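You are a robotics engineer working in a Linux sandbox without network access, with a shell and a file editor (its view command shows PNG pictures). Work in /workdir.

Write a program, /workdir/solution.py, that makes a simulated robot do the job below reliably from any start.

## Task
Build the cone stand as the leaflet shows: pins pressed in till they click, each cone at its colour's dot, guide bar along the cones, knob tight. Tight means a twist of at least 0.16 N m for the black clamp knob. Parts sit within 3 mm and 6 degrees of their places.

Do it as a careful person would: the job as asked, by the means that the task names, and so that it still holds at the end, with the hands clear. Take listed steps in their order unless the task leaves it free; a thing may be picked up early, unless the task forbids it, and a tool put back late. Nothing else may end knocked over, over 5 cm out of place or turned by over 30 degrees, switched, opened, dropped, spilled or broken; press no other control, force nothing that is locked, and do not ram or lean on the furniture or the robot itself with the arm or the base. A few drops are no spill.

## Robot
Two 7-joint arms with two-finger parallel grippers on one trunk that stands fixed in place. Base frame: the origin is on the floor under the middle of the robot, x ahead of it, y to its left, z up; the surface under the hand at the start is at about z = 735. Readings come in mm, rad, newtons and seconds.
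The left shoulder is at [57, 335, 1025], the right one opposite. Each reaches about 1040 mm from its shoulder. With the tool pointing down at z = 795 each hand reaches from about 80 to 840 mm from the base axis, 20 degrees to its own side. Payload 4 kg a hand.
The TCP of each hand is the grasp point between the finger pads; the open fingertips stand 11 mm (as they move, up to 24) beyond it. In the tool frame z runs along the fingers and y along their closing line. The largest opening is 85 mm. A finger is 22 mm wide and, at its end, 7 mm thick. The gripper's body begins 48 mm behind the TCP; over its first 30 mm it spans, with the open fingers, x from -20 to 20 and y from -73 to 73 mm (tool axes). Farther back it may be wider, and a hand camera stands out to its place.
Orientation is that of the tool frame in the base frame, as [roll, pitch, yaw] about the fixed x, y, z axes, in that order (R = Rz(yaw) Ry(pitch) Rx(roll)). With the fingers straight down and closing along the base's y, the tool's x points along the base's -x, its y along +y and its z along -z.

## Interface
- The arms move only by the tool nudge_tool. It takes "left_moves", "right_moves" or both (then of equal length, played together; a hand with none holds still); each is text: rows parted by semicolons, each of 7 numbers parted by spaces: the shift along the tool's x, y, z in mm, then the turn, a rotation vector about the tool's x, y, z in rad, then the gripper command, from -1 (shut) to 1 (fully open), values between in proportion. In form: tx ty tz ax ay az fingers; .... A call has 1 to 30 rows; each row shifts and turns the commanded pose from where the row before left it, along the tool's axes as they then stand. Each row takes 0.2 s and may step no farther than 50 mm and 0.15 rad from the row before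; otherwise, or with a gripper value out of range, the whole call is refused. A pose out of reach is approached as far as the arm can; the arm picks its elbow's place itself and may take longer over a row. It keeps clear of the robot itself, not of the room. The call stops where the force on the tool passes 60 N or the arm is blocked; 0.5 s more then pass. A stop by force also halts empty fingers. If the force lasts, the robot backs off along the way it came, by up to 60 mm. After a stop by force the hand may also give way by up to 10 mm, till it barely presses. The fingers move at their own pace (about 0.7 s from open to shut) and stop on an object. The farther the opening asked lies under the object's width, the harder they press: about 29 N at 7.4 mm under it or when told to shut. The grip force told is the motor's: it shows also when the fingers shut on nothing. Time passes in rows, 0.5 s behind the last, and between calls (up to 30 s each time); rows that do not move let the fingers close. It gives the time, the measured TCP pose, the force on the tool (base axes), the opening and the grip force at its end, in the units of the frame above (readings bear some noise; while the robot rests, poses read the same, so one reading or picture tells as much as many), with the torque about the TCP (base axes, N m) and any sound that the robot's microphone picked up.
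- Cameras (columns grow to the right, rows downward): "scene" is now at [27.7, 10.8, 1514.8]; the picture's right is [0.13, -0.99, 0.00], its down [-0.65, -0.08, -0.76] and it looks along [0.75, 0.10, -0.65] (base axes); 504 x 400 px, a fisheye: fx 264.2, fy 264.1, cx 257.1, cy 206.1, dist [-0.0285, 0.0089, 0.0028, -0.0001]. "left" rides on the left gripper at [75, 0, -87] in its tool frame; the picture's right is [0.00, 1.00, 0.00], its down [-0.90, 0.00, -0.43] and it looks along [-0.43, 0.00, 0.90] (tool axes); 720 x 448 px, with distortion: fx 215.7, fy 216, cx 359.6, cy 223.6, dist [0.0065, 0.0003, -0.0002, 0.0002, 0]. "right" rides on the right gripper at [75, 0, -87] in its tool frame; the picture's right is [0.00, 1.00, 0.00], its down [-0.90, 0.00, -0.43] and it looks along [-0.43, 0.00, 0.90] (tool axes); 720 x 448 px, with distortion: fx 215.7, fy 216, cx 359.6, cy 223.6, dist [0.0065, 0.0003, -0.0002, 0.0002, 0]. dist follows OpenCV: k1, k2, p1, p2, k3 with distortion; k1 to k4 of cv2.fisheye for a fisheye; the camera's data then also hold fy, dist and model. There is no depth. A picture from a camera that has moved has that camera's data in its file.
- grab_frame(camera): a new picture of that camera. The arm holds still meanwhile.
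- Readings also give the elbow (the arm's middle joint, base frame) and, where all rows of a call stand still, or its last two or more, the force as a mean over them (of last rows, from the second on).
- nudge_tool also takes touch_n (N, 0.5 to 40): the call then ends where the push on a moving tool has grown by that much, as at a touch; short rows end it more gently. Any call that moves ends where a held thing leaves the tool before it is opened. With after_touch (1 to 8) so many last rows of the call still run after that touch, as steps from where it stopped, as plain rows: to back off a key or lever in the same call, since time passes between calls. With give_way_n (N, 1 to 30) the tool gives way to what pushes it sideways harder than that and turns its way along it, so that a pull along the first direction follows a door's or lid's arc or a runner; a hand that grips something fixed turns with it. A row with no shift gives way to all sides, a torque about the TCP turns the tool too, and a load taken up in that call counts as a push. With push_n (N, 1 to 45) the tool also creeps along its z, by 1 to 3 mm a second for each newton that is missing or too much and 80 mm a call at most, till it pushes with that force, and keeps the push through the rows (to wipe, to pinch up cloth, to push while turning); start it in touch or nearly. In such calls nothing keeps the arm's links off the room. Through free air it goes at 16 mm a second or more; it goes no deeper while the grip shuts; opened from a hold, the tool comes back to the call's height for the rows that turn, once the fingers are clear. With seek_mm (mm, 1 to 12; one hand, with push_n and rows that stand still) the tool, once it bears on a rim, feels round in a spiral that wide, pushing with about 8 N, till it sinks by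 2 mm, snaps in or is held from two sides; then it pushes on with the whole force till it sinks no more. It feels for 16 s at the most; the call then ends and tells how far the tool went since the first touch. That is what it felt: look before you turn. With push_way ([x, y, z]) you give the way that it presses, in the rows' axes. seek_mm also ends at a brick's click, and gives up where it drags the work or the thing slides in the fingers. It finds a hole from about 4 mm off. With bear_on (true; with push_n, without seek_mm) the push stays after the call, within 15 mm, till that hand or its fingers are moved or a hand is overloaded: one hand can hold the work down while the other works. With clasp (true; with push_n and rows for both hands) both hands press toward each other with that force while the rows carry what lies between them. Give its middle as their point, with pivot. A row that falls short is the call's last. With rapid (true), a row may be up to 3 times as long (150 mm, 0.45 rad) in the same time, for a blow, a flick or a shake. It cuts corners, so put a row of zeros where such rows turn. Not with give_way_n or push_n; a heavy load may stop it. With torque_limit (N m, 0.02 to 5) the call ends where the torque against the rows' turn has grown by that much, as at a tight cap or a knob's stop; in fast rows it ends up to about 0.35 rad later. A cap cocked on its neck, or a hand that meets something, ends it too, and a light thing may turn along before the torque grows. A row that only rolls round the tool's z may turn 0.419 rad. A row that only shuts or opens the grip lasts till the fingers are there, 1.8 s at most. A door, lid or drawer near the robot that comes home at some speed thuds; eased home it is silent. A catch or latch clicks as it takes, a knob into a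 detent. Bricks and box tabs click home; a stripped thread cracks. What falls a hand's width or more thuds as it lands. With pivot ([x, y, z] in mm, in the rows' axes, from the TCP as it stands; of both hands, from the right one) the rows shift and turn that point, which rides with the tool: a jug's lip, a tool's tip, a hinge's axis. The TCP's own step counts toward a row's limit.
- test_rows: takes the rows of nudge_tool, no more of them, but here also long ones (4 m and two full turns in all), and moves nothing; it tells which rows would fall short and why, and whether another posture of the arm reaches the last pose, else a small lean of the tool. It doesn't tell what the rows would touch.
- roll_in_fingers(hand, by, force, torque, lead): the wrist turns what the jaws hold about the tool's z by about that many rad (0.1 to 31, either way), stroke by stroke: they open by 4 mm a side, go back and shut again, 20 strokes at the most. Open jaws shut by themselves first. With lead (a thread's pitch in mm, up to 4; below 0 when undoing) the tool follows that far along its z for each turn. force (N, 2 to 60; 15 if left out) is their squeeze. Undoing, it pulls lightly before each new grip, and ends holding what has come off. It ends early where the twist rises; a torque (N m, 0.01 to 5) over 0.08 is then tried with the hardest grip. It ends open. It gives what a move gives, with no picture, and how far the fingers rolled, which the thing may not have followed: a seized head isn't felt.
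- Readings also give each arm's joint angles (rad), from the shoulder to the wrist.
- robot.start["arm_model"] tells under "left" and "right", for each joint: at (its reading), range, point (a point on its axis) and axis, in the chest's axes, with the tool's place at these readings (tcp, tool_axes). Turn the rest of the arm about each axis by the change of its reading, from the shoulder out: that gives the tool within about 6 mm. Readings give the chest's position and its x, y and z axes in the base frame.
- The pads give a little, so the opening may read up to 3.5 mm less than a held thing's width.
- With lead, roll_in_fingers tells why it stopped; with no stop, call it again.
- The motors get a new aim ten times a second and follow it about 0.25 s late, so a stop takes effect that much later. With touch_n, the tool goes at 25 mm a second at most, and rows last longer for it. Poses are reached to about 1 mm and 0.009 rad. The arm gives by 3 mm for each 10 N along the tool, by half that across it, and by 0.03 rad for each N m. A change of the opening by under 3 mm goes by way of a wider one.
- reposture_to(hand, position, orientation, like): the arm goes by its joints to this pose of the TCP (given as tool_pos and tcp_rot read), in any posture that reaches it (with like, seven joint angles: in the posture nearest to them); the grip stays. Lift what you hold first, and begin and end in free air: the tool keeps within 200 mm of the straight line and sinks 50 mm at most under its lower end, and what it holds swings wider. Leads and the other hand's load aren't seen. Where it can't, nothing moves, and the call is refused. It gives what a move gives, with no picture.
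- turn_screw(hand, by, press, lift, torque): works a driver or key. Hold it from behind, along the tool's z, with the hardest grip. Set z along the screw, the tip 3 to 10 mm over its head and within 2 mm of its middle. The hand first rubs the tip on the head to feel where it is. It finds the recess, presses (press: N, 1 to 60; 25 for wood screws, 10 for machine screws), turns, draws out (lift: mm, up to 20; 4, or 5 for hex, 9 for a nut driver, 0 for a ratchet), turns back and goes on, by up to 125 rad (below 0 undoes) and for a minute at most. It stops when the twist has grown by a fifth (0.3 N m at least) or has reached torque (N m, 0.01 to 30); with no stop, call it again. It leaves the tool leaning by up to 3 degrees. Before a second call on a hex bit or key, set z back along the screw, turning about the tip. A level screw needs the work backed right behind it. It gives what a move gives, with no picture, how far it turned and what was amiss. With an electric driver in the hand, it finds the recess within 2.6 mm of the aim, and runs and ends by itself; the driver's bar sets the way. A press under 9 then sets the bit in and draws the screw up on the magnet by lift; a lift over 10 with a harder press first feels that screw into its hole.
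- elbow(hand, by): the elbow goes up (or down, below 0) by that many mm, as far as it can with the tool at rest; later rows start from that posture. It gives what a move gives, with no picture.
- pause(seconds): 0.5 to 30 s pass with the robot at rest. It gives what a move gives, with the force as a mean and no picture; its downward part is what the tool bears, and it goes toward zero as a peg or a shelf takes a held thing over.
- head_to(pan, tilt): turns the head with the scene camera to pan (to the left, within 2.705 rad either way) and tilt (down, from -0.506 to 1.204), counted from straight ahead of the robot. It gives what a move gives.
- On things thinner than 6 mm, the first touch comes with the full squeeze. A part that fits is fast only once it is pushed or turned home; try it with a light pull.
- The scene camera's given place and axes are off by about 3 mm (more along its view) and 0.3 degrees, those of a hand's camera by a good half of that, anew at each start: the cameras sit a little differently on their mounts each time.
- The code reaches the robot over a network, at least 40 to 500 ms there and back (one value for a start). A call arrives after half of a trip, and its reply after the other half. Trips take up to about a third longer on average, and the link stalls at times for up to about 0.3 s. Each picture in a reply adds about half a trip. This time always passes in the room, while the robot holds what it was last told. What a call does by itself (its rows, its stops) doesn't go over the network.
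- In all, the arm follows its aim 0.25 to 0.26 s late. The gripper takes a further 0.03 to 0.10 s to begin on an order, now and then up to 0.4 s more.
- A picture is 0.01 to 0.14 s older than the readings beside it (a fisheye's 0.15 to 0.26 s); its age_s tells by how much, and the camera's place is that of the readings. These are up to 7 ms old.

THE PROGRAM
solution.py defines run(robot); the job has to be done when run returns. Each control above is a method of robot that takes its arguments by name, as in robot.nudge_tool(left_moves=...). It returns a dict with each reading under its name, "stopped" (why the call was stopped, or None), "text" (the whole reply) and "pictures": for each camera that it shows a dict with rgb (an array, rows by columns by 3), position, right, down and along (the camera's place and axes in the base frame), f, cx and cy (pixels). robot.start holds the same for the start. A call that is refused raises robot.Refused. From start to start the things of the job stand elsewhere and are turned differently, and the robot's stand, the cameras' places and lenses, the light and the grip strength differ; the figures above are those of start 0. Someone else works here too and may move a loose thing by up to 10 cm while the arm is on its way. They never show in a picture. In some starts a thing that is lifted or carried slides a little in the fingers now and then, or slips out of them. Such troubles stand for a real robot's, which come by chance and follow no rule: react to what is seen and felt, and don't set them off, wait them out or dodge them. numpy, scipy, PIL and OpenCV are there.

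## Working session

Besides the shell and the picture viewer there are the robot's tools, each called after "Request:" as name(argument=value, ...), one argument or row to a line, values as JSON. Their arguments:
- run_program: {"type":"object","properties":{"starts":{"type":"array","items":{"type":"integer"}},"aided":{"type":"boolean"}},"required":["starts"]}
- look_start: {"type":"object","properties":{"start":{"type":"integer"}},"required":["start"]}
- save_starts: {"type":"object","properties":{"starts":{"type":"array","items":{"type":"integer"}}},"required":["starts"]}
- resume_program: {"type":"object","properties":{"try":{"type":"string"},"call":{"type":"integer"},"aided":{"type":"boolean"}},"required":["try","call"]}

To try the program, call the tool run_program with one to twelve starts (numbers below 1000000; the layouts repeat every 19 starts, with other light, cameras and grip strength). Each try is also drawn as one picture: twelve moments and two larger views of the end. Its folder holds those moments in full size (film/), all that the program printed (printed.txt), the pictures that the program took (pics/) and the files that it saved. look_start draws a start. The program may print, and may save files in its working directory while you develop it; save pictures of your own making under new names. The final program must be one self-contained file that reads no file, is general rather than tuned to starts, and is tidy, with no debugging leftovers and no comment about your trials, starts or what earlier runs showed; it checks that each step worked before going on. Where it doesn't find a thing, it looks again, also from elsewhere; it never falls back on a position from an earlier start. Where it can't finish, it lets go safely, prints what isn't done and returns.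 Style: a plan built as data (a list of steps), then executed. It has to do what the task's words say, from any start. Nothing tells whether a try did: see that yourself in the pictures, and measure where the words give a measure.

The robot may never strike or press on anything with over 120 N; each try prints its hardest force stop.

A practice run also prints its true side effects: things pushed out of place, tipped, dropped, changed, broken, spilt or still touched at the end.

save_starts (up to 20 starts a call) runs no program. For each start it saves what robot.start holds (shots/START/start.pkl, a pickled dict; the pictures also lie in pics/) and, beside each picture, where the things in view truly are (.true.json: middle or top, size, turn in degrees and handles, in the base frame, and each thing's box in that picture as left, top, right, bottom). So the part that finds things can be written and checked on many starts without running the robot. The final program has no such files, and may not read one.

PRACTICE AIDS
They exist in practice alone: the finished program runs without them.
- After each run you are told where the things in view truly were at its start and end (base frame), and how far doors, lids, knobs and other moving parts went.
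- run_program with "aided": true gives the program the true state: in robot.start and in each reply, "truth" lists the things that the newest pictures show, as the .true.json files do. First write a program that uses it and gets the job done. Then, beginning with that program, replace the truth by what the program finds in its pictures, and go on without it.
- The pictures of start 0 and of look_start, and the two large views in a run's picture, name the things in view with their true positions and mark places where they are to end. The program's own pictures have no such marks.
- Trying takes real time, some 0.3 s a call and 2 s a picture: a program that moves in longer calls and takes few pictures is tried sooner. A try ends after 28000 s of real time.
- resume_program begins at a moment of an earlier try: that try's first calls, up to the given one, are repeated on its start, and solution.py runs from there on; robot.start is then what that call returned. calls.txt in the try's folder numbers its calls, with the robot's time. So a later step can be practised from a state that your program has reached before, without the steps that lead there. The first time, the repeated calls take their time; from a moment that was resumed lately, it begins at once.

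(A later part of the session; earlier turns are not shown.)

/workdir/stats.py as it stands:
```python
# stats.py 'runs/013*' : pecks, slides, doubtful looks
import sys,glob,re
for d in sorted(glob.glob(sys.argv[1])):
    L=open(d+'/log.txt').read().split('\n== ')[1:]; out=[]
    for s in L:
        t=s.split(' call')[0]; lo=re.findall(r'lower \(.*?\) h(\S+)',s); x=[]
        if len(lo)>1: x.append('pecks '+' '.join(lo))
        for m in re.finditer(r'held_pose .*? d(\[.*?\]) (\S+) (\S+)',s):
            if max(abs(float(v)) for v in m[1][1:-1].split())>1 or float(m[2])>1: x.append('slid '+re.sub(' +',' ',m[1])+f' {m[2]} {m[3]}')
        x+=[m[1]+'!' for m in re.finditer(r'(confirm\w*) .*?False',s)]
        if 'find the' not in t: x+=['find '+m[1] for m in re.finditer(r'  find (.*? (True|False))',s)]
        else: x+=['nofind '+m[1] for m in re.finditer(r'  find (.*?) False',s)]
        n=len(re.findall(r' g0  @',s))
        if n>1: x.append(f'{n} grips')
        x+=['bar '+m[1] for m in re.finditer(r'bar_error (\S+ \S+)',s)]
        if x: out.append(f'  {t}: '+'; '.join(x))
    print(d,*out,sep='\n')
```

```bash
cd /workdir && python stats.py 'runs/017*' 2>&1 | tail -40; ls runs | tail -12; wc -l src/*.py
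```

```text
runs/017_start100
  knob onto the stud: find knob True; find knob True; 2 grips
runs/017_start50
  find the parts: nofind red cone; nofind pad; nofind red cone
  pin at +55 mm: pecks 22.1 14.4 8.6; find pin False; find pin False; find pin False; find pin False; find pin False; find pin True; find pin False; 3 grips
  pin at -135 mm: find pin False; find pin True
  pin at -55 mm: find pin False; find pin False; find pin True; find pin True; find pin False; find pin False; find pin False; find pin False; find pin True; find pin False; find pin False; find pin False; find pin False; find pin False; find pin False; find pin True; 7 grips
runs/017_start69
  find the parts: nofind pad
  pad at +55 mm: slid [-0.6 -0. 2.9] 0.0 0.43>0.70
  pad at -55 mm: 2 grips
  red cone at its dot: slid [4. 0. 4.7] 3.5 0.19>0.67
  blue cone at its dot: slid [-0.6 -0. 2.9] 0.0 0.52>0.74
  knob onto the stud: find knob True
runs/017_start70
  find the parts: nofind knob
  pad at -55 mm: confirm_seated!; find knob False
  insert at -135 mm: find insert True; 3 grips
  black mast into the base: slid [-0. 0. 3.] 0.0 0.37>0.54
  knob onto the stud: find knob False; find knob True; find knob True; find knob True; find knob True; 2 grips
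runs/017_start74
  pin at +135 mm: pecks 10.5 10.5 17.4 12.3
  knob onto the stud: slid [-0. 0. -4.5] 0.0 -0.12>0.54; find knob True
runs/017_start75
  pad at +135 mm: slid [-0. -0. -6.] 0.0 0.06>0.61; 2 grips
  red cone at its dot: pecks 1.2 1.3 0.9 0.9 1.1 1.3 1.1 1.3 1.3 35.3 1.0; slid [ 0. -0. 19.5] 0.0 0.07>0.65
  knob onto the stud: find knob True; find knob False; find knob True; find knob True; find knob True; 2 grips
runs/017_start79
  insert at -135 mm: slid [ 0. 0. -3.] 0.0 0.08>0.62
  green cone at its dot: find green cone True
  black mast into the base: pecks -0.6 -0.5 12.3 -0.9; slid [ 0.1 0. 21. ] 0.0 0.34>0.52
  knob onto the stud: find knob True; find knob True; 2 grips
runs/017_start90
  insert at -55 mm: find insert True; find insert False; find insert False; find insert False; find insert False; find insert False; find insert True
  knob onto the stud: find knob True; find knob True; 2 grips
016_start74
016_start75
016_start76
016_start81
017_start100
017_start50
017_start69
017_start70
017_start74
017_start75
017_start79
017_start90
  184 src/a_geometry.py
  142 src/b_parts.py
  357 src/c_vision.py
  288 src/d_scene.py
  229 src/e_arm.py
  290 src/f_planner.py
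  390 src/g_fitter.py
 1880 total
```

```bash
cd /workdir; cat st.sh; cat rp.py; cat ed.py; cat build.sh
```

```text
#!/bin/bash
# st.sh RUN 'step title' N [exclude]: first N log lines from that step on
awk -v t="== $2" 'index($0,t)==1{f=1} f' runs/$1/log.txt | grep -v -E "${4:-repost}" | sed -e 's/stopped in row/STOP/; s/ (right hand)//; s/ (left hand)//; s/: the force on the tool changed//; s/  */ /g' | cut -c1-${W:-170} | head -$3
# replay helper: load a run's looks with the state at that time
import pickle,glob,json,sys,time
exec(''.join(open(f).read() for f in sorted(glob.glob('/workdir/src/[a-z]_*.py'))))
np.set_printoptions(precision=1,suppress=True,linewidth=200)
class Run:
    def __init__(s,d):
        s.d=d=d if d.startswith('runs') else 'runs/'+d; s.recs=[]; f=open(d+'/rec.pkl','rb')
        while True:
            try: s.recs.append(pickle.load(f))
            except Exception: break
        s.looks={r['n']:r for r in s.recs if 'hand' in r}
        files=sorted(x for x in glob.glob(d+'/pics/*.png') if '/000_' not in x)
        s.files=dict(zip(sorted(s.looks),files)); s.cache={}
    def rgb(s,n): return cv2.imread(s.files[n])[...,::-1]
    def view(s,n,err=None):
        r=s.looks[n]; i=('right','left').index(r['hand']); a=r['arms'][i]
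        c=Camera.__new__(Camera); c.offset=a['offset']; c.error=s.recs[-1]['arms'][i]['error']
        if n not in s.cache: s.cache[n]=View(dict(r['cam'],rgb=s.rgb(n)),c,min(a['width'],85)); s.cache[n].n=n
        return s.cache[n]
    def state(s,n,step=False):
        r=s.looks[n] if not step else [x for x in s.recs if 'step' in x and x['n']==n][0]; sc=Scene()
        for t,(p,k,st,seat,vs) in zip(sc.things,r['things']): t.pose,t.known,t.socketed,t.seat=p,k,st,seat; t.vn=[v for v in vs if v in s.files]
        a=r['arms'][('right','left').index(r.get('hand','right'))]; held=None
        if a['held'] is not None and not step: held=sc.things[a['held']]; held.pose=s.view(n).tool@a['grip']
        return sc,held
def overlay(v,items,box=None,scale=4,pad=25):
    cols=[(0,255,0),(255,0,255),(0,255,255),(255,128,0)]
    P=[v.project(v.outline(sh,p)[0]) for sh,p in items]
    if box is None:
        A=np.vstack([v.project(apply(p,sh.points)) for sh,p in items]); box=(*np.maximum(A.min(0)-pad,0).astype(int),*np.minimum(A.max(0)+pad,(720,448)).astype(int))
    x0,y0,x1,y1=box; im=cv2.resize(v.rgb[y0:y1,x0:x1,::-1],None,fx=scale,fy=scale,interpolation=cv2.INTER_CUBIC)
    for px,c in zip(P,cols):
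        for p in px: cv2.circle(im,tuple(np.rint((p-(x0,y0)+.5)*scale-.5).astype(int).tolist()),1,c,-1)
    return im
def grid(ims,cols,out='tmp/o.png'):
    h=max(i.shape[0] for i in ims); w=max(i.shape[1] for i in ims); rows=-(-len(ims)//cols); G=np.zeros((rows*h,cols*w,3),np.uint8)
    for k,i in enumerate(ims): G[k//cols*h:k//cols*h+i.shape[0],k%cols*w:k%cols*w+i.shape[1]]=i
    cv2.imwrite(out,G)
def planner(R,sc):
    class Rb: pass
    r=Rb(); r.start={f'{h}_{k}':v for h in('left','right') for k,v in(('tool_pos',[400,200 if h=='left' else -200,1050]),('tcp_rot',[np.pi,0,np.pi]),('joint angles',[0]*7))}
    r.start['pictures']={h:json.load(open(f'{R.d}/pics/000_{h}.json')) for h in('left','right')}
    return Planner(sc,[Arm(r,h) for h in('right','left')])
def why(P,arm,goal):
    _s=Planner.slack
    def slack(p,arm,stops): r=_s(p,arm,stops); print('     ',round(r,1),[(s[:3,3].round().tolist(),arm.posture(s) is not None) for s in stops[1:-1]]); return r
    Planner.slack=slack; print('from',arm.aim[:3,3],arm.posture(arm.aim),'to',goal[:3,3],arm.posture(goal))
    try: P.route(arm,goal)
    except Trouble as e: print(e)
    Planner.slack=_s
def sub(f,a,b):
    import glob
    f=glob.glob(f'/workdir/src/{f}*')[0]; s=open(f).read(); assert a in s,(f,a); open(f,'w').write(s.replace(a,b))
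def between(f,a,b,new):
    import glob
    f=glob.glob(f'/workdir/src/{f}*')[0]; s=open(f).read(); i=s.index(a); j=s.index(b,i+1) if b else len(s); open(f,'w').write(s[:i]+new+s[j:])
#!/bin/bash
# build.sh            -> final solution.py
# build.sh dev [code] -> with recorder, plus optional extra python (e.g. 'PLAN=PLAN[:4]')
cd /workdir; cat src/[a-z]_*.py > solution.py
if [ "$1" = dev ]; then cat dev.py >> solution.py; echo "$2" >> solution.py; fi
python -m py_compile solution.py && wc -l solution.py
```

```bash
cd /workdir && cat src/a_*.py src/b_*.py
```

```text
"""Builds the overlock cone stand as its leaflet shows.

The parts are found by fitting their outlines to pictures of the hand cameras.
PLAN lists the steps; each is carried out, checked, and repeated if need be.
Lengths are in mm, angles in rad, forces in N. A pose is a 4 x 4 matrix.
"""
from contextlib import suppress
from dataclasses import dataclass, field, replace
from functools import lru_cache
from itertools import dropwhile, pairwise, permutations, product
from operator import attrgetter, itemgetter

import cv2
import numpy as np
from numpy.linalg import inv, norm
from scipy.spatial.transform import Rotation


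class Trouble(Exception):
    """Something didn't go as it should."""


# ---------------------------------------------------------------- geometry

X, Y, Z = np.eye(3)
DEG = np.pi / 180


def shift(x=0.0, y=0.0, z=0.0):
    pose = np.eye(4)
    pose[:3, 3] = x, y, z
    return pose


def turn(vector):
    pose = np.eye(4)
    pose[:3, :3] = cv2.Rodrigues(np.asarray(vector, float))[0]
    return pose


def turn_vector(pose):
    return Rotation.from_matrix(pose[:3, :3]).as_rotvec()


def apply(pose, points):
    return np.asarray(points) @ pose[:3, :3].T + pose[:3, 3]


def about(point, motion):
    """The motion, made about the given point instead of the origin."""
    return shift(*point) @ motion @ shift(*-np.asarray(point))


def unit(vectors):
    return vectors / (norm(vectors, axis=-1, keepdims=True) + 1e-12)


def angle_between(a, b):
    return float(np.arccos(np.clip(unit(a) @ unit(b), -1, 1)))


def wrapped(angle, period=2 * np.pi):
    return (angle + period / 2) % period - period / 2


def heading(pose):
    return float(np.arctan2(pose[1, 0], pose[0, 0]))


def tilt(pose):
    return angle_between(pose[:3, 2], Z)


def apart(a, b):
    """The distance and the angle between two poses."""
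    return norm(a[:3, 3] - b[:3, 3]), norm(turn_vector(inv(a) @ b))


def alike(a, b, distance, angle):
    return bool(np.all(np.array(apart(a, b)) < (distance, angle)))


# An edge is a row of six numbers: a point and the direction of the line there.

def line(a, b, inset=0.0):
    a, b = np.array(a, float), np.array(b, float)
    length, way = norm(b - a) - 2 * inset, unit(b - a)
    count = max(2, int(1.6 * np.sqrt(length)))
    steps = inset + length * (np.arange(count) + 0.5) / count
    return np.hstack([a + steps[:, None] * way, np.tile(way, (count, 1))])


def ring(radius, z, x=0.0, y=0.0):
    angles = np.linspace(0, 2 * np.pi, 4 * int(1 + 1.9 * np.sqrt(radius)), endpoint=False)
    c, s = np.cos(angles), np.sin(angles)
    return np.column_stack([x + radius * c, y + radius * s, z + 0 * c, -s, c, 0 * c])


def corners(length, width, z, x=0.0):
    return [(x + i * length / 2, j * width / 2, z) for i, j in ((1, 1), (-1, 1), (-1, -1), (1, -1))]


def rectangle(length, width, z, x=0.0):
    c = corners(length, width, z, x)
    return np.vstack([line(c[i - 1], c[i], 0.07 * width) for i in range(4)])


def beyond(*gaps):
    """Signed distance from a solid, given how far a point is past each pair of its faces."""
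    gaps = np.array(gaps)
    return norm(np.maximum(gaps, 0), axis=0) + np.minimum(gaps.max(axis=0), 0)


class Round:
    """A cylinder or a cut cone on the z axis."""

    def __init__(self, r0, r1, z0, z1):
        self.radii, self.ends = (r0, r1), (z0, z1)
        self.edges = np.vstack([ring(r0, z0), ring(r1, z1)])

    def distance(self, q):
        z = q[..., 2]
        return beyond(np.hypot(q[..., 0], q[..., 1]) - np.interp(z, self.ends, self.radii),
                      np.maximum(self.ends[0] - z, z - self.ends[1]))

    def flanks(self, eye):
        """The two lines in which the side turns away from the eye."""
        (r0, r1), (z0, z1) = self.radii, self.ends
        cosine = (r0 + (r1 - r0) * (eye[2] - z0) / (z1 - z0)) / (np.hypot(*eye[:2]) + 1e-9)
        if abs(cosine) >= 1:
            return []
        angles = np.arctan2(eye[1], eye[0]) + np.arccos(cosine) * np.array([-1, 1])
        return [line((r0 * c, r0 * s, z0), (r1 * c, r1 * s, z1))
                for c, s in zip(np.cos(angles), np.sin(angles))]


class Block:
    """A box on the z axis."""

    def __init__(self, length, width, z0, z1):
        self.half, self.ends = (length / 2, width / 2), (z0, z1)
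        posts = map(line, corners(length, width, z0), corners(length, width, z1))
        self.edges = np.vstack([rectangle(length, width, z1), rectangle(length, width, z0), *posts])

    def distance(self, q):
        z = q[..., 2]
        return beyond(abs(q[..., 0]) - self.half[0], abs(q[..., 1]) - self.half[1],
                      np.maximum(self.ends[0] - z, z - self.ends[1]))

    def flanks(self, eye):
        return []


class Shape:
    """Solids stacked on one axis, with the holes and prints that show on them.

    A rim at a height in `soft` is rounded and shows only against the background.
    A `shaded` foot gives no sharp line at all.
    """

    SIGHT = np.array([-2, 0.8, 1.6, 3, 5, 8, 12, 17, 23, 30, 40, 52, 66, 82, 100])

    def __init__(self, solids, marks=(), soft=(), shaded=False):
        self.solids, self.soft = solids, soft
        rims = np.unique(np.vstack([solid.edges for solid in solids]), axis=0)
        self.points = rims[:, :3]
        self.edges = np.vstack([rims[rims[:, 2] > 0] if shaded else rims, *marks])
        self.height = self.points[:, 2].max()
        self.middle = Z * self.height / 2
        self.radius = norm(self.points - self.middle, axis=1).max()

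    def distance(self, q):
        return np.min([solid.distance(q) for solid in self.solids], axis=0)

    def outline(self, pose, eye):
        """Points and directions of the lines that an eye sees of the shape."""
        eye = apply(inv(pose), eye)
        edges = np.vstack([self.edges] + [f for solid in self.solids for f in solid.flanks(eye)])
        rays = edges[:, None, :3] + unit(eye - edges[:, None, :3]) * self.SIGHT[:, None]
        outside = self.distance(rays) > -0.12
        edges = edges[outside[:, 1:].all(axis=1) & (outside[:, 0] | ~np.isin(edges[:, 2], self.soft))]
        return apply(pose, edges[:, :3]), edges[:, 3:] @ pose[:3, :3].T


# ---------------------------------------------------------------- the kit

TABLE_Z = 735.0
MAT_LENGTH, MAT_WIDTH, MAT_HEIGHT = 880.0, 380.0, 6.0
PIN_PLACES = (-135, -55, 55, 135)
DOT_OFFSET = -38
STOCK = {"rack": [("pin", shift(x, 0, 8)) for x in (-69, -23, 23, 69)],
         "holder": [("lower mast", shift(-27, 0, 9)), ("upper mast", shift(27, 0, 9))]}
LEAFLET_LEAN = 30 * DEG
HUES = {"red": (0, 14), "yellow": (45, 14), "green": (115, 45), "blue": (228, 35)}


@dataclass(eq=False)
class Kind:
    """What is known of a part beforehand. Its origin is the middle of its foot."""
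    shape: Shape
    sides: int = 0         # turns about its axis that look alike; 0 if it is round
    tone: str = ""         # "dark", "light", a colour, or "metal", which is grey when it lies
    rests: tuple = (0,)    # tilts, in degrees, in which it can lie on a table
    width: float = 0.0     # between the fingers
    hold: float = 0.0      # height on its axis at which it is gripped
    depth: float = 0.0     # how far the fingertips reach past that point
    entry: float = 0.0     # how far it slides onto or into the part that carries it
    caught: float = 0.0    # with no more than this to go, it is surely on or in that part
    catch: float = 1.3     # from how far aside it still finds its way there
    threaded: bool = False

    def spins(self):
        return np.linspace(0, 2 * np.pi, self.sides or 24, endpoint=False)

    def spun_like(self, pose, model):
        """Of the poses that look like the given one, that which is nearest to the model."""
        angle = heading(inv(pose) @ model)
        return pose @ turn(Z * (angle - wrapped(angle, 2 * np.pi / self.sides) if self.sides else angle))


def leaflet_lines():
    rows = [line((-202, -1, z), (202, -1, z)) for z in (7, 94.5, 182)]
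    return rows + [line((x, -1, 7), (x, -1, 262)) for x in (-202, -68, 68, 202)]


CONE = Shape([Round(23, 23, 0, 5), Round(27.5, 21, 5, 87.5), Round(12.7, 11.3, 87.5, 96)],
             [ring(18.5, 0)])
KINDS = {
    "mat": Kind(Shape([Block(MAT_LENGTH, MAT_WIDTH, 0, MAT_HEIGHT)], shaded=True), sides=2),
    "leaflet": Kind(Shape([Block(420, 2, 0, 297)], leaflet_lines()), sides=1),
    "base": Kind(Shape([Block(350, 96, 0, 20)],
                       [rectangle(10.5, 10.5, 20)] + [ring(4.2, 20, x) for x in PIN_PLACES]
                       + [ring(7, 20, x, DOT_OFFSET) for x in PIN_PLACES], shaded=True), sides=1),
    "rack": Kind(Shape([Block(184, 44, 0, 20)], shaded=True), sides=2),
    "holder": Kind(Shape([Block(104, 60, 0, 22)], shaded=True), sides=1),
    "pin": Kind(Shape([Round(4, 4, 0, 14), Round(6, 6, 14, 68), Round(6, 3.8, 68, 74)], soft=[68]),
                tone="metal", rests=(90,), width=12, hold=54, depth=12, entry=14, caught=10.5),
    "pad": Kind(Shape([Round(27.7, 27.7, 0, 12)], [ring(7.1, 12), ring(7.1, 0)]),
                tone="dark", width=56, hold=8, depth=6, entry=60, caught=30, catch=3),
    "insert": Kind(Shape([Round(17.5, 16.4, 0, 25), Round(16.4, 13.1, 25, 34)],
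                         [ring(6.3, 34), ring(6.3, 0)], soft=[25]),
                   tone="light", rests=(0, 90, 180), width=35, hold=15, depth=12, entry=48, caught=24, catch=3),
    "lower mast": Kind(Shape([Block(10, 10, 0, 13), Block(18, 18, 13, 108)], [rectangle(10.5, 10.5, 108)]),
                       sides=4, tone="dark", rests=(90,), width=18, hold=88, depth=12, entry=13, caught=6),
    "upper mast": Kind(Shape([Block(10, 10, 0, 13), Block(14, 14, 13, 88), Block(10, 10, 88, 98.5),
                              Round(3, 3, 98.5, 111), Round(3, 1.8, 111, 112)], soft=[111]),
                       sides=4, tone="metal", rests=(90,), width=14, hold=72, depth=12, entry=13, caught=6),
    "bar": Kind(Shape([Block(300, 20, 0, 12)],
                      [rectangle(10.5, 10.5, 12)] + [ring(4.5, 12, x) for x in PIN_PLACES], shaded=True),
                sides=2, width=20, hold=8, depth=6, entry=24, caught=6),
    "knob": Kind(Shape([Round(8.3, 8.3, 0, 7.5), Round(15.2, 15.2, 7.5, 16.5), Round(15.2, 13.7, 16.5, 18)],
                       soft=[7.5, 16.5, 18]),
                 tone="dark", rests=(0, 45, 90, 180), width=30.5, hold=12, depth=9, entry=6, caught=2,
                 threaded=True),
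    **{colour + " cone": Kind(CONE, tone=colour, rests=(0, 94), width=49, hold=55, depth=9,
                              entry=48, caught=20, catch=3)
       for colour in HUES},
}


@dataclass(eq=False)
class Thing:
    """One object in the room, and where it is believed to be."""
    name: str
    pose: np.ndarray = None
    known: bool = False                          # if not, the pose is where it was last
    sockets: list = field(default_factory=list)  # poses in which a hole or a pin may keep it upright
    socketed: bool = False                       # it is in one of them
    seat: np.ndarray = None                      # its pose on the base, once it is built in
    views: list = field(default_factory=list)    # pictures of it since it last moved

    @property
    def kind(self):
        return KINDS[self.name]

    @property
    def shape(self):
        return self.kind.shape

    @property
    def middle(self):
        return apply(self.pose, self.shape.middle)

    @property
    def loose(self):
        return self.kind.width > 0 and self.seat is None

    def distance(self, points):
        return self.shape.distance(apply(inv(self.pose), points))


# ---------------------------------------------------------------- the gripper

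FULL_OPENING = 85.0
CAMERA_PLACE = np.array([75.0, 0.0, -87.0])
CAMERA_MOUNT = shift(*CAMERA_PLACE) @ turn(Z * 90 * DEG) @ turn(X * -25.5 * DEG)


def fingertip(opening):
    """How far the fingertips stand beyond the TCP."""
    return 11 + 0.935 * (np.sqrt(57.1 ** 2 - (opening / 2 - 4.9) ** 2) - 43)


def gripper_prisms(opening):
    """Fingers, links and palm in the tool frame, each as (x from, x to, corners in y and z)."""
    y, z = opening / 2, fingertip(opening)
    finger = [(y, z), (y + 7, z), (y + 17, z - 27), (y + 17, z - 38), (y, z - 38)]
    links = [(y + 1, z - 38), (y + 16, z - 37), (y + 31, z - 48), (68, -88), (6, -80)]
    prisms = [(-half, half, np.array(outline) * (side, 1))
              for half, outline in ((11, finger), (19, links)) for side in (-1, 1)]
    return prisms + [(-37, 37, np.array([(-32, -62), (32, -62), (43, -88), (-43, -88)]))]


@lru_cache(maxsize=None)
def gripper_points(opening):
    """Points on the outside of the hand, with its camera and wrist, in the tool frame."""
    camera = (50, 100, np.array([(-63, -78), (63, -78), (63, -125), (-63, -125)]))
    points = [ring(48, z)[::3, :3] for z in range(-100, -380, -30)]
    for x0, x1, outline in gripper_prisms(opening) + [camera]:
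        pitch = 5.5 if x1 < 15 else 11
        for a, b in zip(outline, np.roll(outline, 1, axis=0)):
            points.append([(x, *yz) for x in np.linspace(x0, x1, int((x1 - x0) / pitch) + 1)
                           for yz in np.linspace(a, b, int(norm(b - a) / pitch) + 1, endpoint=False)])
    return np.vstack(points)
```

```bash
cd /workdir && cat src/c_*.py
```

```text
# ---------------------------------------------------------------- pictures


def sample(image, pixels):
    """The image between its pixels; zero outside."""
    shape = pixels.shape[:-1] + image.shape[2:]
    if not pixels.size:
        return np.zeros(shape, image.dtype)
    grid = pixels.reshape(pixels.shape[0], -1, 2).astype(np.float32)
    return cv2.remap(image, grid, None, cv2.INTER_LINEAR).reshape(shape)


def edge_field(image, floor):
    """For each pixel, cos and sin of twice the angle of the edge's normal, faded where it is weak."""
    gx = cv2.Scharr(image, cv2.CV_32F, 1, 0, scale=1 / 32)
    gy = cv2.Scharr(image, cv2.CV_32F, 0, 1, scale=1 / 32)
    add = np.ones((1, 3))
    xx, yy, xy = (cv2.transform(a * b, add) for a, b in ((gx, gx), (gy, gy), (gx, gy)))
    return np.dstack([xx - yy, 2 * xy]) / (xx + yy + floor ** 2)[..., None]


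def doubled(normals):
    c, s = normals[..., 0], normals[..., 1]
    return np.stack([c * c - s * s, 2 * c * s], axis=-1)


def given_pose(picture):
    pose = shift(*picture["position"])
    axes = np.column_stack([picture[axis] for axis in ("right", "down", "along")])
    pose[:3, :3] = Rotation.from_matrix(axes).as_matrix()
    return pose


class Camera:
    """How a hand camera really sits, compared with what its pictures say."""

    def __init__(self, picture, tcp):
        self.offset = tcp - (given_pose(picture) @ inv(CAMERA_MOUNT))[:3, 3]
        self.error = np.eye(4)


class View:
    """One picture of a hand camera."""

    def __init__(self, picture, camera, opening):
        self.camera = camera
        self.given = shift(*camera.offset) @ given_pose(picture)
        self.tool = self.given @ inv(CAMERA_MOUNT)
        self.focal = np.array([picture["f"], picture.get("fy", picture["f"])])
        self.centre = np.array([picture["cx"], picture["cy"]])
        self.distortion = [float(k) for k in picture.get("dist", [0] * 5)]
        self.rgb = np.ascontiguousarray(picture["rgb"], np.uint8)
        self.clear = np.zeros(self.rgb.shape[:2], np.uint8)
        self.clear[3:-3, 3:-3] = 255
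        for x0, x1, outline in gripper_prisms(opening):
            self.cover(apply(self.tool, [(x, *yz) for x in (x0, x1 - 1.5) for yz in outline]))

    @property
    def pose(self):
        return self.given @ self.camera.error

    @property
    def eye(self):
        return self.pose[:3, 3]

    def project(self, points):
        q = apply(inv(self.pose).astype(points.dtype), points)
        depth = np.maximum(q[..., 2], 1)
        x, y = np.clip(q[..., 0] / depth, -4, 4), np.clip(q[..., 1] / depth, -4, 4)
        k1, k2, p1, p2, k3 = self.distortion
        r = x * x + y * y
        gain = 1 + r * (k1 + r * (k2 + r * k3)) + 2 * p1 * y + 2 * p2 * x
        return np.stack([x * gain + p2 * r, y * gain + p1 * r], axis=-1) * self.focal + self.centre

    def cover(self, points):
        """Leave out the part of the picture that these points span."""
        hull = cv2.convexHull(np.rint(self.project(points)).astype(np.int32))
        cv2.fillConvexPoly(self.clear, hull, 0)
        cv2.polylines(self.clear, [hull], True, 0, 4)

    def shows(self, pixels):
        return sample(self.clear, pixels) == 255

    def unhidden(self, points, others):
        """Which points have none of the other things between them and the camera."""
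        free = np.ones(len(points), bool)
        rays = points[:, None] + unit(self.eye - points)[:, None] * np.arange(3, 280, 6)[:, None]
        for other in others:
            near = norm(rays[:, ::4] - other.middle, axis=2).min(axis=1) < other.shape.radius + 12
            if near.any():
                free[near] &= other.distance(rays[near]).min(axis=1) > 0.3
        return free

    def outline(self, shape, pose, others=()):
        """The points and directions of a shape's lines that show here, and their share of all."""
        points, ways = shape.outline(pose, self.eye)
        seen = self.shows(self.project(points))
        if seen.any():
            seen[seen] = self.unhidden(points[seen], others)
        return points[seen], ways[seen], seen.sum() / max(len(seen), 1)

    def across(self, points, ways):
        """The pixels of line points, and the lines' normals in the picture."""
        pixels = self.project(points)
        return pixels, unit(self.project(points + 0.2 * ways) - pixels)[..., ::-1] * (1, -1)

    def agreement(self, points, ways):
        """For each line point, from -1 to 1, how well an edge of the picture runs along it."""
        pixels, normals = self.across(points, ways)
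        return (sample(filtered(self)[1], pixels) * doubled(normals)).sum(axis=-1)

    def edges_near(self, points, ways, reach):
        """For each line point: pixels to the nearest clear edge, a weight, and pixels per mm of shift."""
        pixels, normals = self.across(points, ways)
        slopes = np.column_stack([((self.project(points + 0.1 * axis) - pixels) * normals).sum(axis=1)
                                  for axis in (X, Y, Z)]) / 0.1
        span = np.clip(reach * np.median(norm(slopes, axis=1)), 1.5, 25)
        steps = np.arange(-np.ceil(span) - 1, np.ceil(span) + 1.1, 0.5)
        track = pixels[:, None] + normals[:, None] * steps[:, None]
        along = normals[:, None, ::-1] * (1, -1)
        profile = sum(np.exp(sample(filtered(self)[0], track + k * along)) for k in (-1, 0, 1))
        profile /= profile.mean(axis=1, keepdims=True)
        rise = norm(profile[:, 2:] - profile[:, :-2], axis=2)
        before, here, after = rise[:, :-2], rise[:, 1:-1], rise[:, 2:]
        merit = (here >= before) * (here > after) * np.sqrt(here) * np.exp(-(steps[2:-2] / span) ** 2)
        best = np.arange(len(points)), merit.argmax(axis=1)
        before, here, after = before[best], here[best], after[best]
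        between = np.clip(0.25 * (after - before) / (2 * here - before - after + 1e-9), -0.25, 0.25)
        weights = (merit[best] > 0) * here ** 2 / (here ** 2 + 0.05 ** 2)
        return steps[2:-2][best[1]] + between, weights, slopes


@lru_cache(maxsize=16)
def filtered(view):
    """A view's smoothed log picture and its edge field."""
    image = np.log(cv2.GaussianBlur(view.rgb.astype(np.float32), (0, 0), 0.7) + 25)
    return image, edge_field(image, 0.035)


def has_colour(rgb, colour, saturation=None):
    """Which pixels have the colour of that thread."""
    hsv = cv2.cvtColor(np.float32(rgb).reshape(-1, 1, 3), cv2.COLOR_RGB2HSV).reshape(np.shape(rgb))
    hue, spread = HUES[colour]
    least = saturation or (0.58 if colour in ("red", "yellow") else 0.3)
    return (abs(wrapped(hsv[..., 0] - hue, 360)) < spread) & (hsv[..., 1] > least) & (hsv[..., 2] > 25)


# ---------------------------------------------------------------- fitting outlines


def freedom(shifts=(), turns=()):
    """The motions that a fit may make, each of about the size that is expected."""
    return np.array([[*v, 0, 0, 0] for v in shifts] + [[0, 0, 0, *v] for v in turns], float).T


SLIDING = freedom([10 * X, 10 * Y], [0.2 * Z])
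SHIFTING = freedom([10 * X, 10 * Y, 6 * Z])
SOCKETED = freedom([1.5 * X, 1.5 * Y], [0.02 * Z])
SWAYING = freedom([0.2 * X, 0.2 * Y], [0.01 * X, 0.01 * Y, 0.03 * Z])
FREE = freedom([10 * X, 10 * Y, 6 * Z], [0.2 * X, 0.2 * Y, 0.2 * Z])


def motion(vector):
    return shift(*vector[:3]) @ turn(vector[3:])


def robust_step(slopes, offsets, weights, made, scale):
    """Least squares that plays down stray edges and keeps the sum of all steps near zero."""
    step = np.zeros(len(made))
    for width in (4 * scale, 2 * scale, scale, scale):
        weighted = slopes.T * (weights / (1 + ((offsets - slopes @ step) / width) ** 2) ** 2)
        step = np.linalg.solve(weighted @ slopes + np.eye(len(made)), weighted @ offsets - made)
    return step


def fit(shape, pose, views, moves, others=(), reaches=(5, 3, 2, 1), pivot=None):
    """The pose near the given one in which the shape's lines lie on the pictures' edges."""
    pivot = shape.middle if pivot is None else pivot
    made = np.zeros(moves.shape[1])
    for reach in reaches:
        centre, rows = apply(pose, pivot), []
        for view in views:
            points, ways, _ = view.outline(shape, pose, others)
            if len(points) >= 6:
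                offsets, weights, slopes = view.edges_near(points, ways, reach)
                slopes = np.hstack([slopes, np.cross(points - centre, slopes)]) @ moves
                rows.append((slopes, offsets, weights))
        if not rows:
            break
        step = robust_step(*map(np.concatenate, zip(*rows)), made, 0.6 + 0.25 * reach)
        made += step
        pose = about(centre, motion(moves @ step)) @ pose
    return pose


def calibrate(camera, shape, pose, views, others):
    """Set the camera's mounting error from views of one level thing; gives that thing's pose."""
    play = freedom(2 * np.eye(3), 0.004 * np.eye(3))
    made = np.zeros(9)
    for reach in (7, 5, 4, 3, 2, 1, 1):
        centre, rows = apply(pose, shape.middle), []
        for view in views:
            points, ways, _ = view.outline(shape, pose, others)
            if len(points) >= 6:
                offsets, weights, slopes = view.edges_near(points, ways, reach)
                axes = view.pose[:3, :3]
                of_thing = np.hstack([slopes, np.cross(points - centre, slopes)]) @ SLIDING
                of_camera = -np.hstack([slopes @ axes, np.cross(points - view.eye, slopes) @ axes]) @ play
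                rows.append((np.hstack([of_thing, of_camera]), offsets, weights))
        step = robust_step(*map(np.concatenate, zip(*rows)), made, 0.5 * reach)
        made += step
        pose = about(centre, motion(SLIDING @ step[:3])) @ pose
        camera.error = camera.error @ motion(play @ step[3:])
    return pose


def match(shape, pose, views, others=()):
    """How well the pictures show the shape in that pose: near 1 if it is there, near 0 if not."""
    votes = [np.zeros(8)]
    for view in views:
        points, ways, _ = view.outline(shape, pose, others)
        if len(points):
            votes.append(view.agreement(points, ways))
    return float(np.concatenate(votes).mean())


def closeness(shape, pose, views, others=()):
    """A finer measure than the match, to choose among poses that all fit roughly."""
    votes = [np.zeros(8)]
    for view in views:
        points, ways, _ = view.outline(shape, pose, others)
        if len(points):
            offsets, weights, _ = view.edges_near(points, ways, 1)
            votes.append(weights / (1 + (offsets / 0.7) ** 2))
    return float(np.concatenate(votes).mean())


def held_pose(thing, view):
    """The pose of a part between the fingers: as before, unless it has plainly slid or swung."""
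    shape, pivot = thing.shape, Z * thing.kind.hold
    x, y, z = view.tool[:3, :3].T
    slid = [shift(*way * unit(y * y[2] - Z)) @ thing.pose for way in np.arange(-6, 22, 1.5)]
    swung = [fit(shape, about(apply(pose, pivot), turn(swing * y)) @ pose, [view],
                 freedom([4 * x, y, 4 * z], [0.1 * y]), (), (4, 3, 2, 1, 1), pivot)
             for pose in slid[::4] for swing in (-0.5, -0.25, 0, 0.25, 0.5)]
    scores = [(match(shape, pose, [view]) - handicap, pose)
              for handicap, poses in ((0, [thing.pose]), (0.12, slid), (0.28, swung)) for pose in poses]
    best = max(scores, key=itemgetter(0))[1]
    return thing.pose if alike(best, thing.pose, 2, 3 * DEG) else best


def best_views(views, shape, pose):
    """The views that show most of a shape, from nearest; more of them if it is very small or large."""
    count = 6 if shape.radius < 20 else 4 if shape.radius < 200 else 8
    points, middle = apply(pose, shape.points), apply(pose, shape.middle)
    worth = {view: view.shows(view.project(points)).mean() / norm(view.eye - middle) for view in views}
    return sorted((view for view in views if worth[view] > 0), key=worth.get, reverse=True)[:count]


def tone_factor(kind, pose, views, others):
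    """1 if the inside of the outline is as dark, as light or as coloured as the part; else less."""
    if not kind.tone or kind.tone == "metal" and tilt(pose) < 45 * DEG:
        return 1.0
    skin = kind.shape.middle + 0.7 * (kind.shape.points - kind.shape.middle)
    skin, inside, around = apply(pose, skin), [], []
    halo = apply(pose, kind.shape.middle) + ring(kind.shape.radius + 15, 0)[:, :3]
    for view in views:
        for points, colours in ((skin, inside), (halo, around)):
            pixels = view.project(points)
            colours.extend(sample(view.rgb, pixels)[view.shows(pixels) & view.unhidden(points, others)])
    if not inside or not around:
        return 0.0
    if kind.tone in HUES:
        return float(has_colour(np.array(inside), kind.tone).mean() > 0.3)
    colour = np.median(inside, axis=0)
    contrast = colour.mean() / np.median(around, axis=0).mean()
    grey = np.ptp(colour) < 0.36 * colour.max() + 4
    fits = {"dark": contrast < (0.85 if grey else 0.55), "light": grey and contrast > 0.75, "metal": grey}
    return 1.0 if fits[kind.tone] else 0.55


class Search:
    """Proposes poses for a part from several views of one stretch of the table."""

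    def __init__(self, views, low, high, cell=2.0):
        self.views, self.low, self.cell = views, np.array(low[:2], float), cell
        self.grid = np.stack(np.meshgrid(np.arange(low[0], high[0], cell),
                                         np.arange(low[1], high[1], cell), [0.0]), -1)[:, :, 0]
        self.levels = {}

    def from_above(self, z):
        """For each view, where it shows the level plane at z, and how much that counts."""
        plane = np.float32(self.grid + Z * z)
        for view in self.views:
            pixels = view.project(plane)
            ray = plane - np.float32(view.eye)
            steepness = ray[..., 2] ** 2 / (ray * ray).sum(axis=2)
            yield view, pixels, view.shows(pixels) * steepness ** 2

    def level(self, z):
        """The edges on which the views agree at that height."""
        if z not in self.levels:
            total, weights = 0, 0.15
            for view, pixels, weight in self.from_above(z):
                total += edge_field(sample(filtered(view)[0], pixels), 0.04) * weight[..., None]
                weights += weight
            self.levels[z] = cv2.split(cv2.GaussianBlur(total / weights[..., None], (0, 0), 0.7))
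        return self.levels[z]

    def peaks(self, score, count, apart):
        size = 2 * int(apart / self.cell) + 1
        rows, columns = np.nonzero((score == cv2.dilate(score, np.ones((size, size)))) & (score > 0))
        order = np.argsort(-score[rows, columns])[:count]
        return list(zip(rows[order], columns[order]))

    def by_outline(self, shape, poses, count, allowed):
        """The best places for a shape that has one of the given poses but for a level shift."""
        height, width = self.grid.shape[:2]
        best, which = np.zeros((height, width), np.float32), np.zeros((height, width), int)
        for index, pose in enumerate(poses):
            points, ways = shape.outline(pose, apply(pose, shape.middle) + 2000 * Z)
            level = abs(ways[:, 2]) < 0.7
            points, normals = points[level], doubled(unit(ways[level, 1::-1] * (1, -1)))
            score = np.zeros_like(best)
            for point, normal in zip(points, normals):
                i, j = np.rint(point[1::-1] / self.cell).astype(int)
                if abs(i) < height and abs(j) < width:
                    target = score[max(-i, 0):height - max(i, 0), max(-j, 0):width - max(j, 0)]
                    for part, factor in zip(self.level(4 * round(point[2] / 4)), normal):
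                        source = part[max(i, 0):height + min(i, 0), max(j, 0):width + min(j, 0)]
                        cv2.scaleAdd(source, factor / len(points), target, target)
            which[score > best] = index
            np.maximum(best, score, best)
        return [shift(*self.grid[at]) @ poses[which[at]]
                for at in self.peaks(best * allowed, count, 7)]

    def by_colour(self, colour, z, count, allowed):
        """Points at that height where the views agree on a patch of the colour."""
        total, weights = 0, 0.15
        for view, pixels, weight in self.from_above(z):
            total += has_colour(sample(view.rgb, pixels), colour) * np.sqrt(weight)
            weights += np.sqrt(weight)
        score = cv2.GaussianBlur(np.float32(total / weights) ** 2, (0, 0), 15 / self.cell)
        return [self.grid[at] + Z * z for at in self.peaks((score - 0.1) * allowed, count, 40)]


def resting(kind, degrees, floor, step=None):
    """Poses of a part that rests with that tilt on a level floor, its middle over the origin."""
    pose = turn(X * degrees * DEG) @ shift(*-kind.shape.middle)
    pose = shift(z=floor - apply(pose, kind.shape.points)[:, 2].min()) @ pose
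    sides = kind.sides if degrees % 180 == 0 else 1
    if sides == 0:
        return [pose]
    step = step or min(12 * DEG, 4 / kind.shape.radius)
    return [turn(Z * angle) @ pose for angle in np.arange(0, 2 * np.pi / sides, step)]
```

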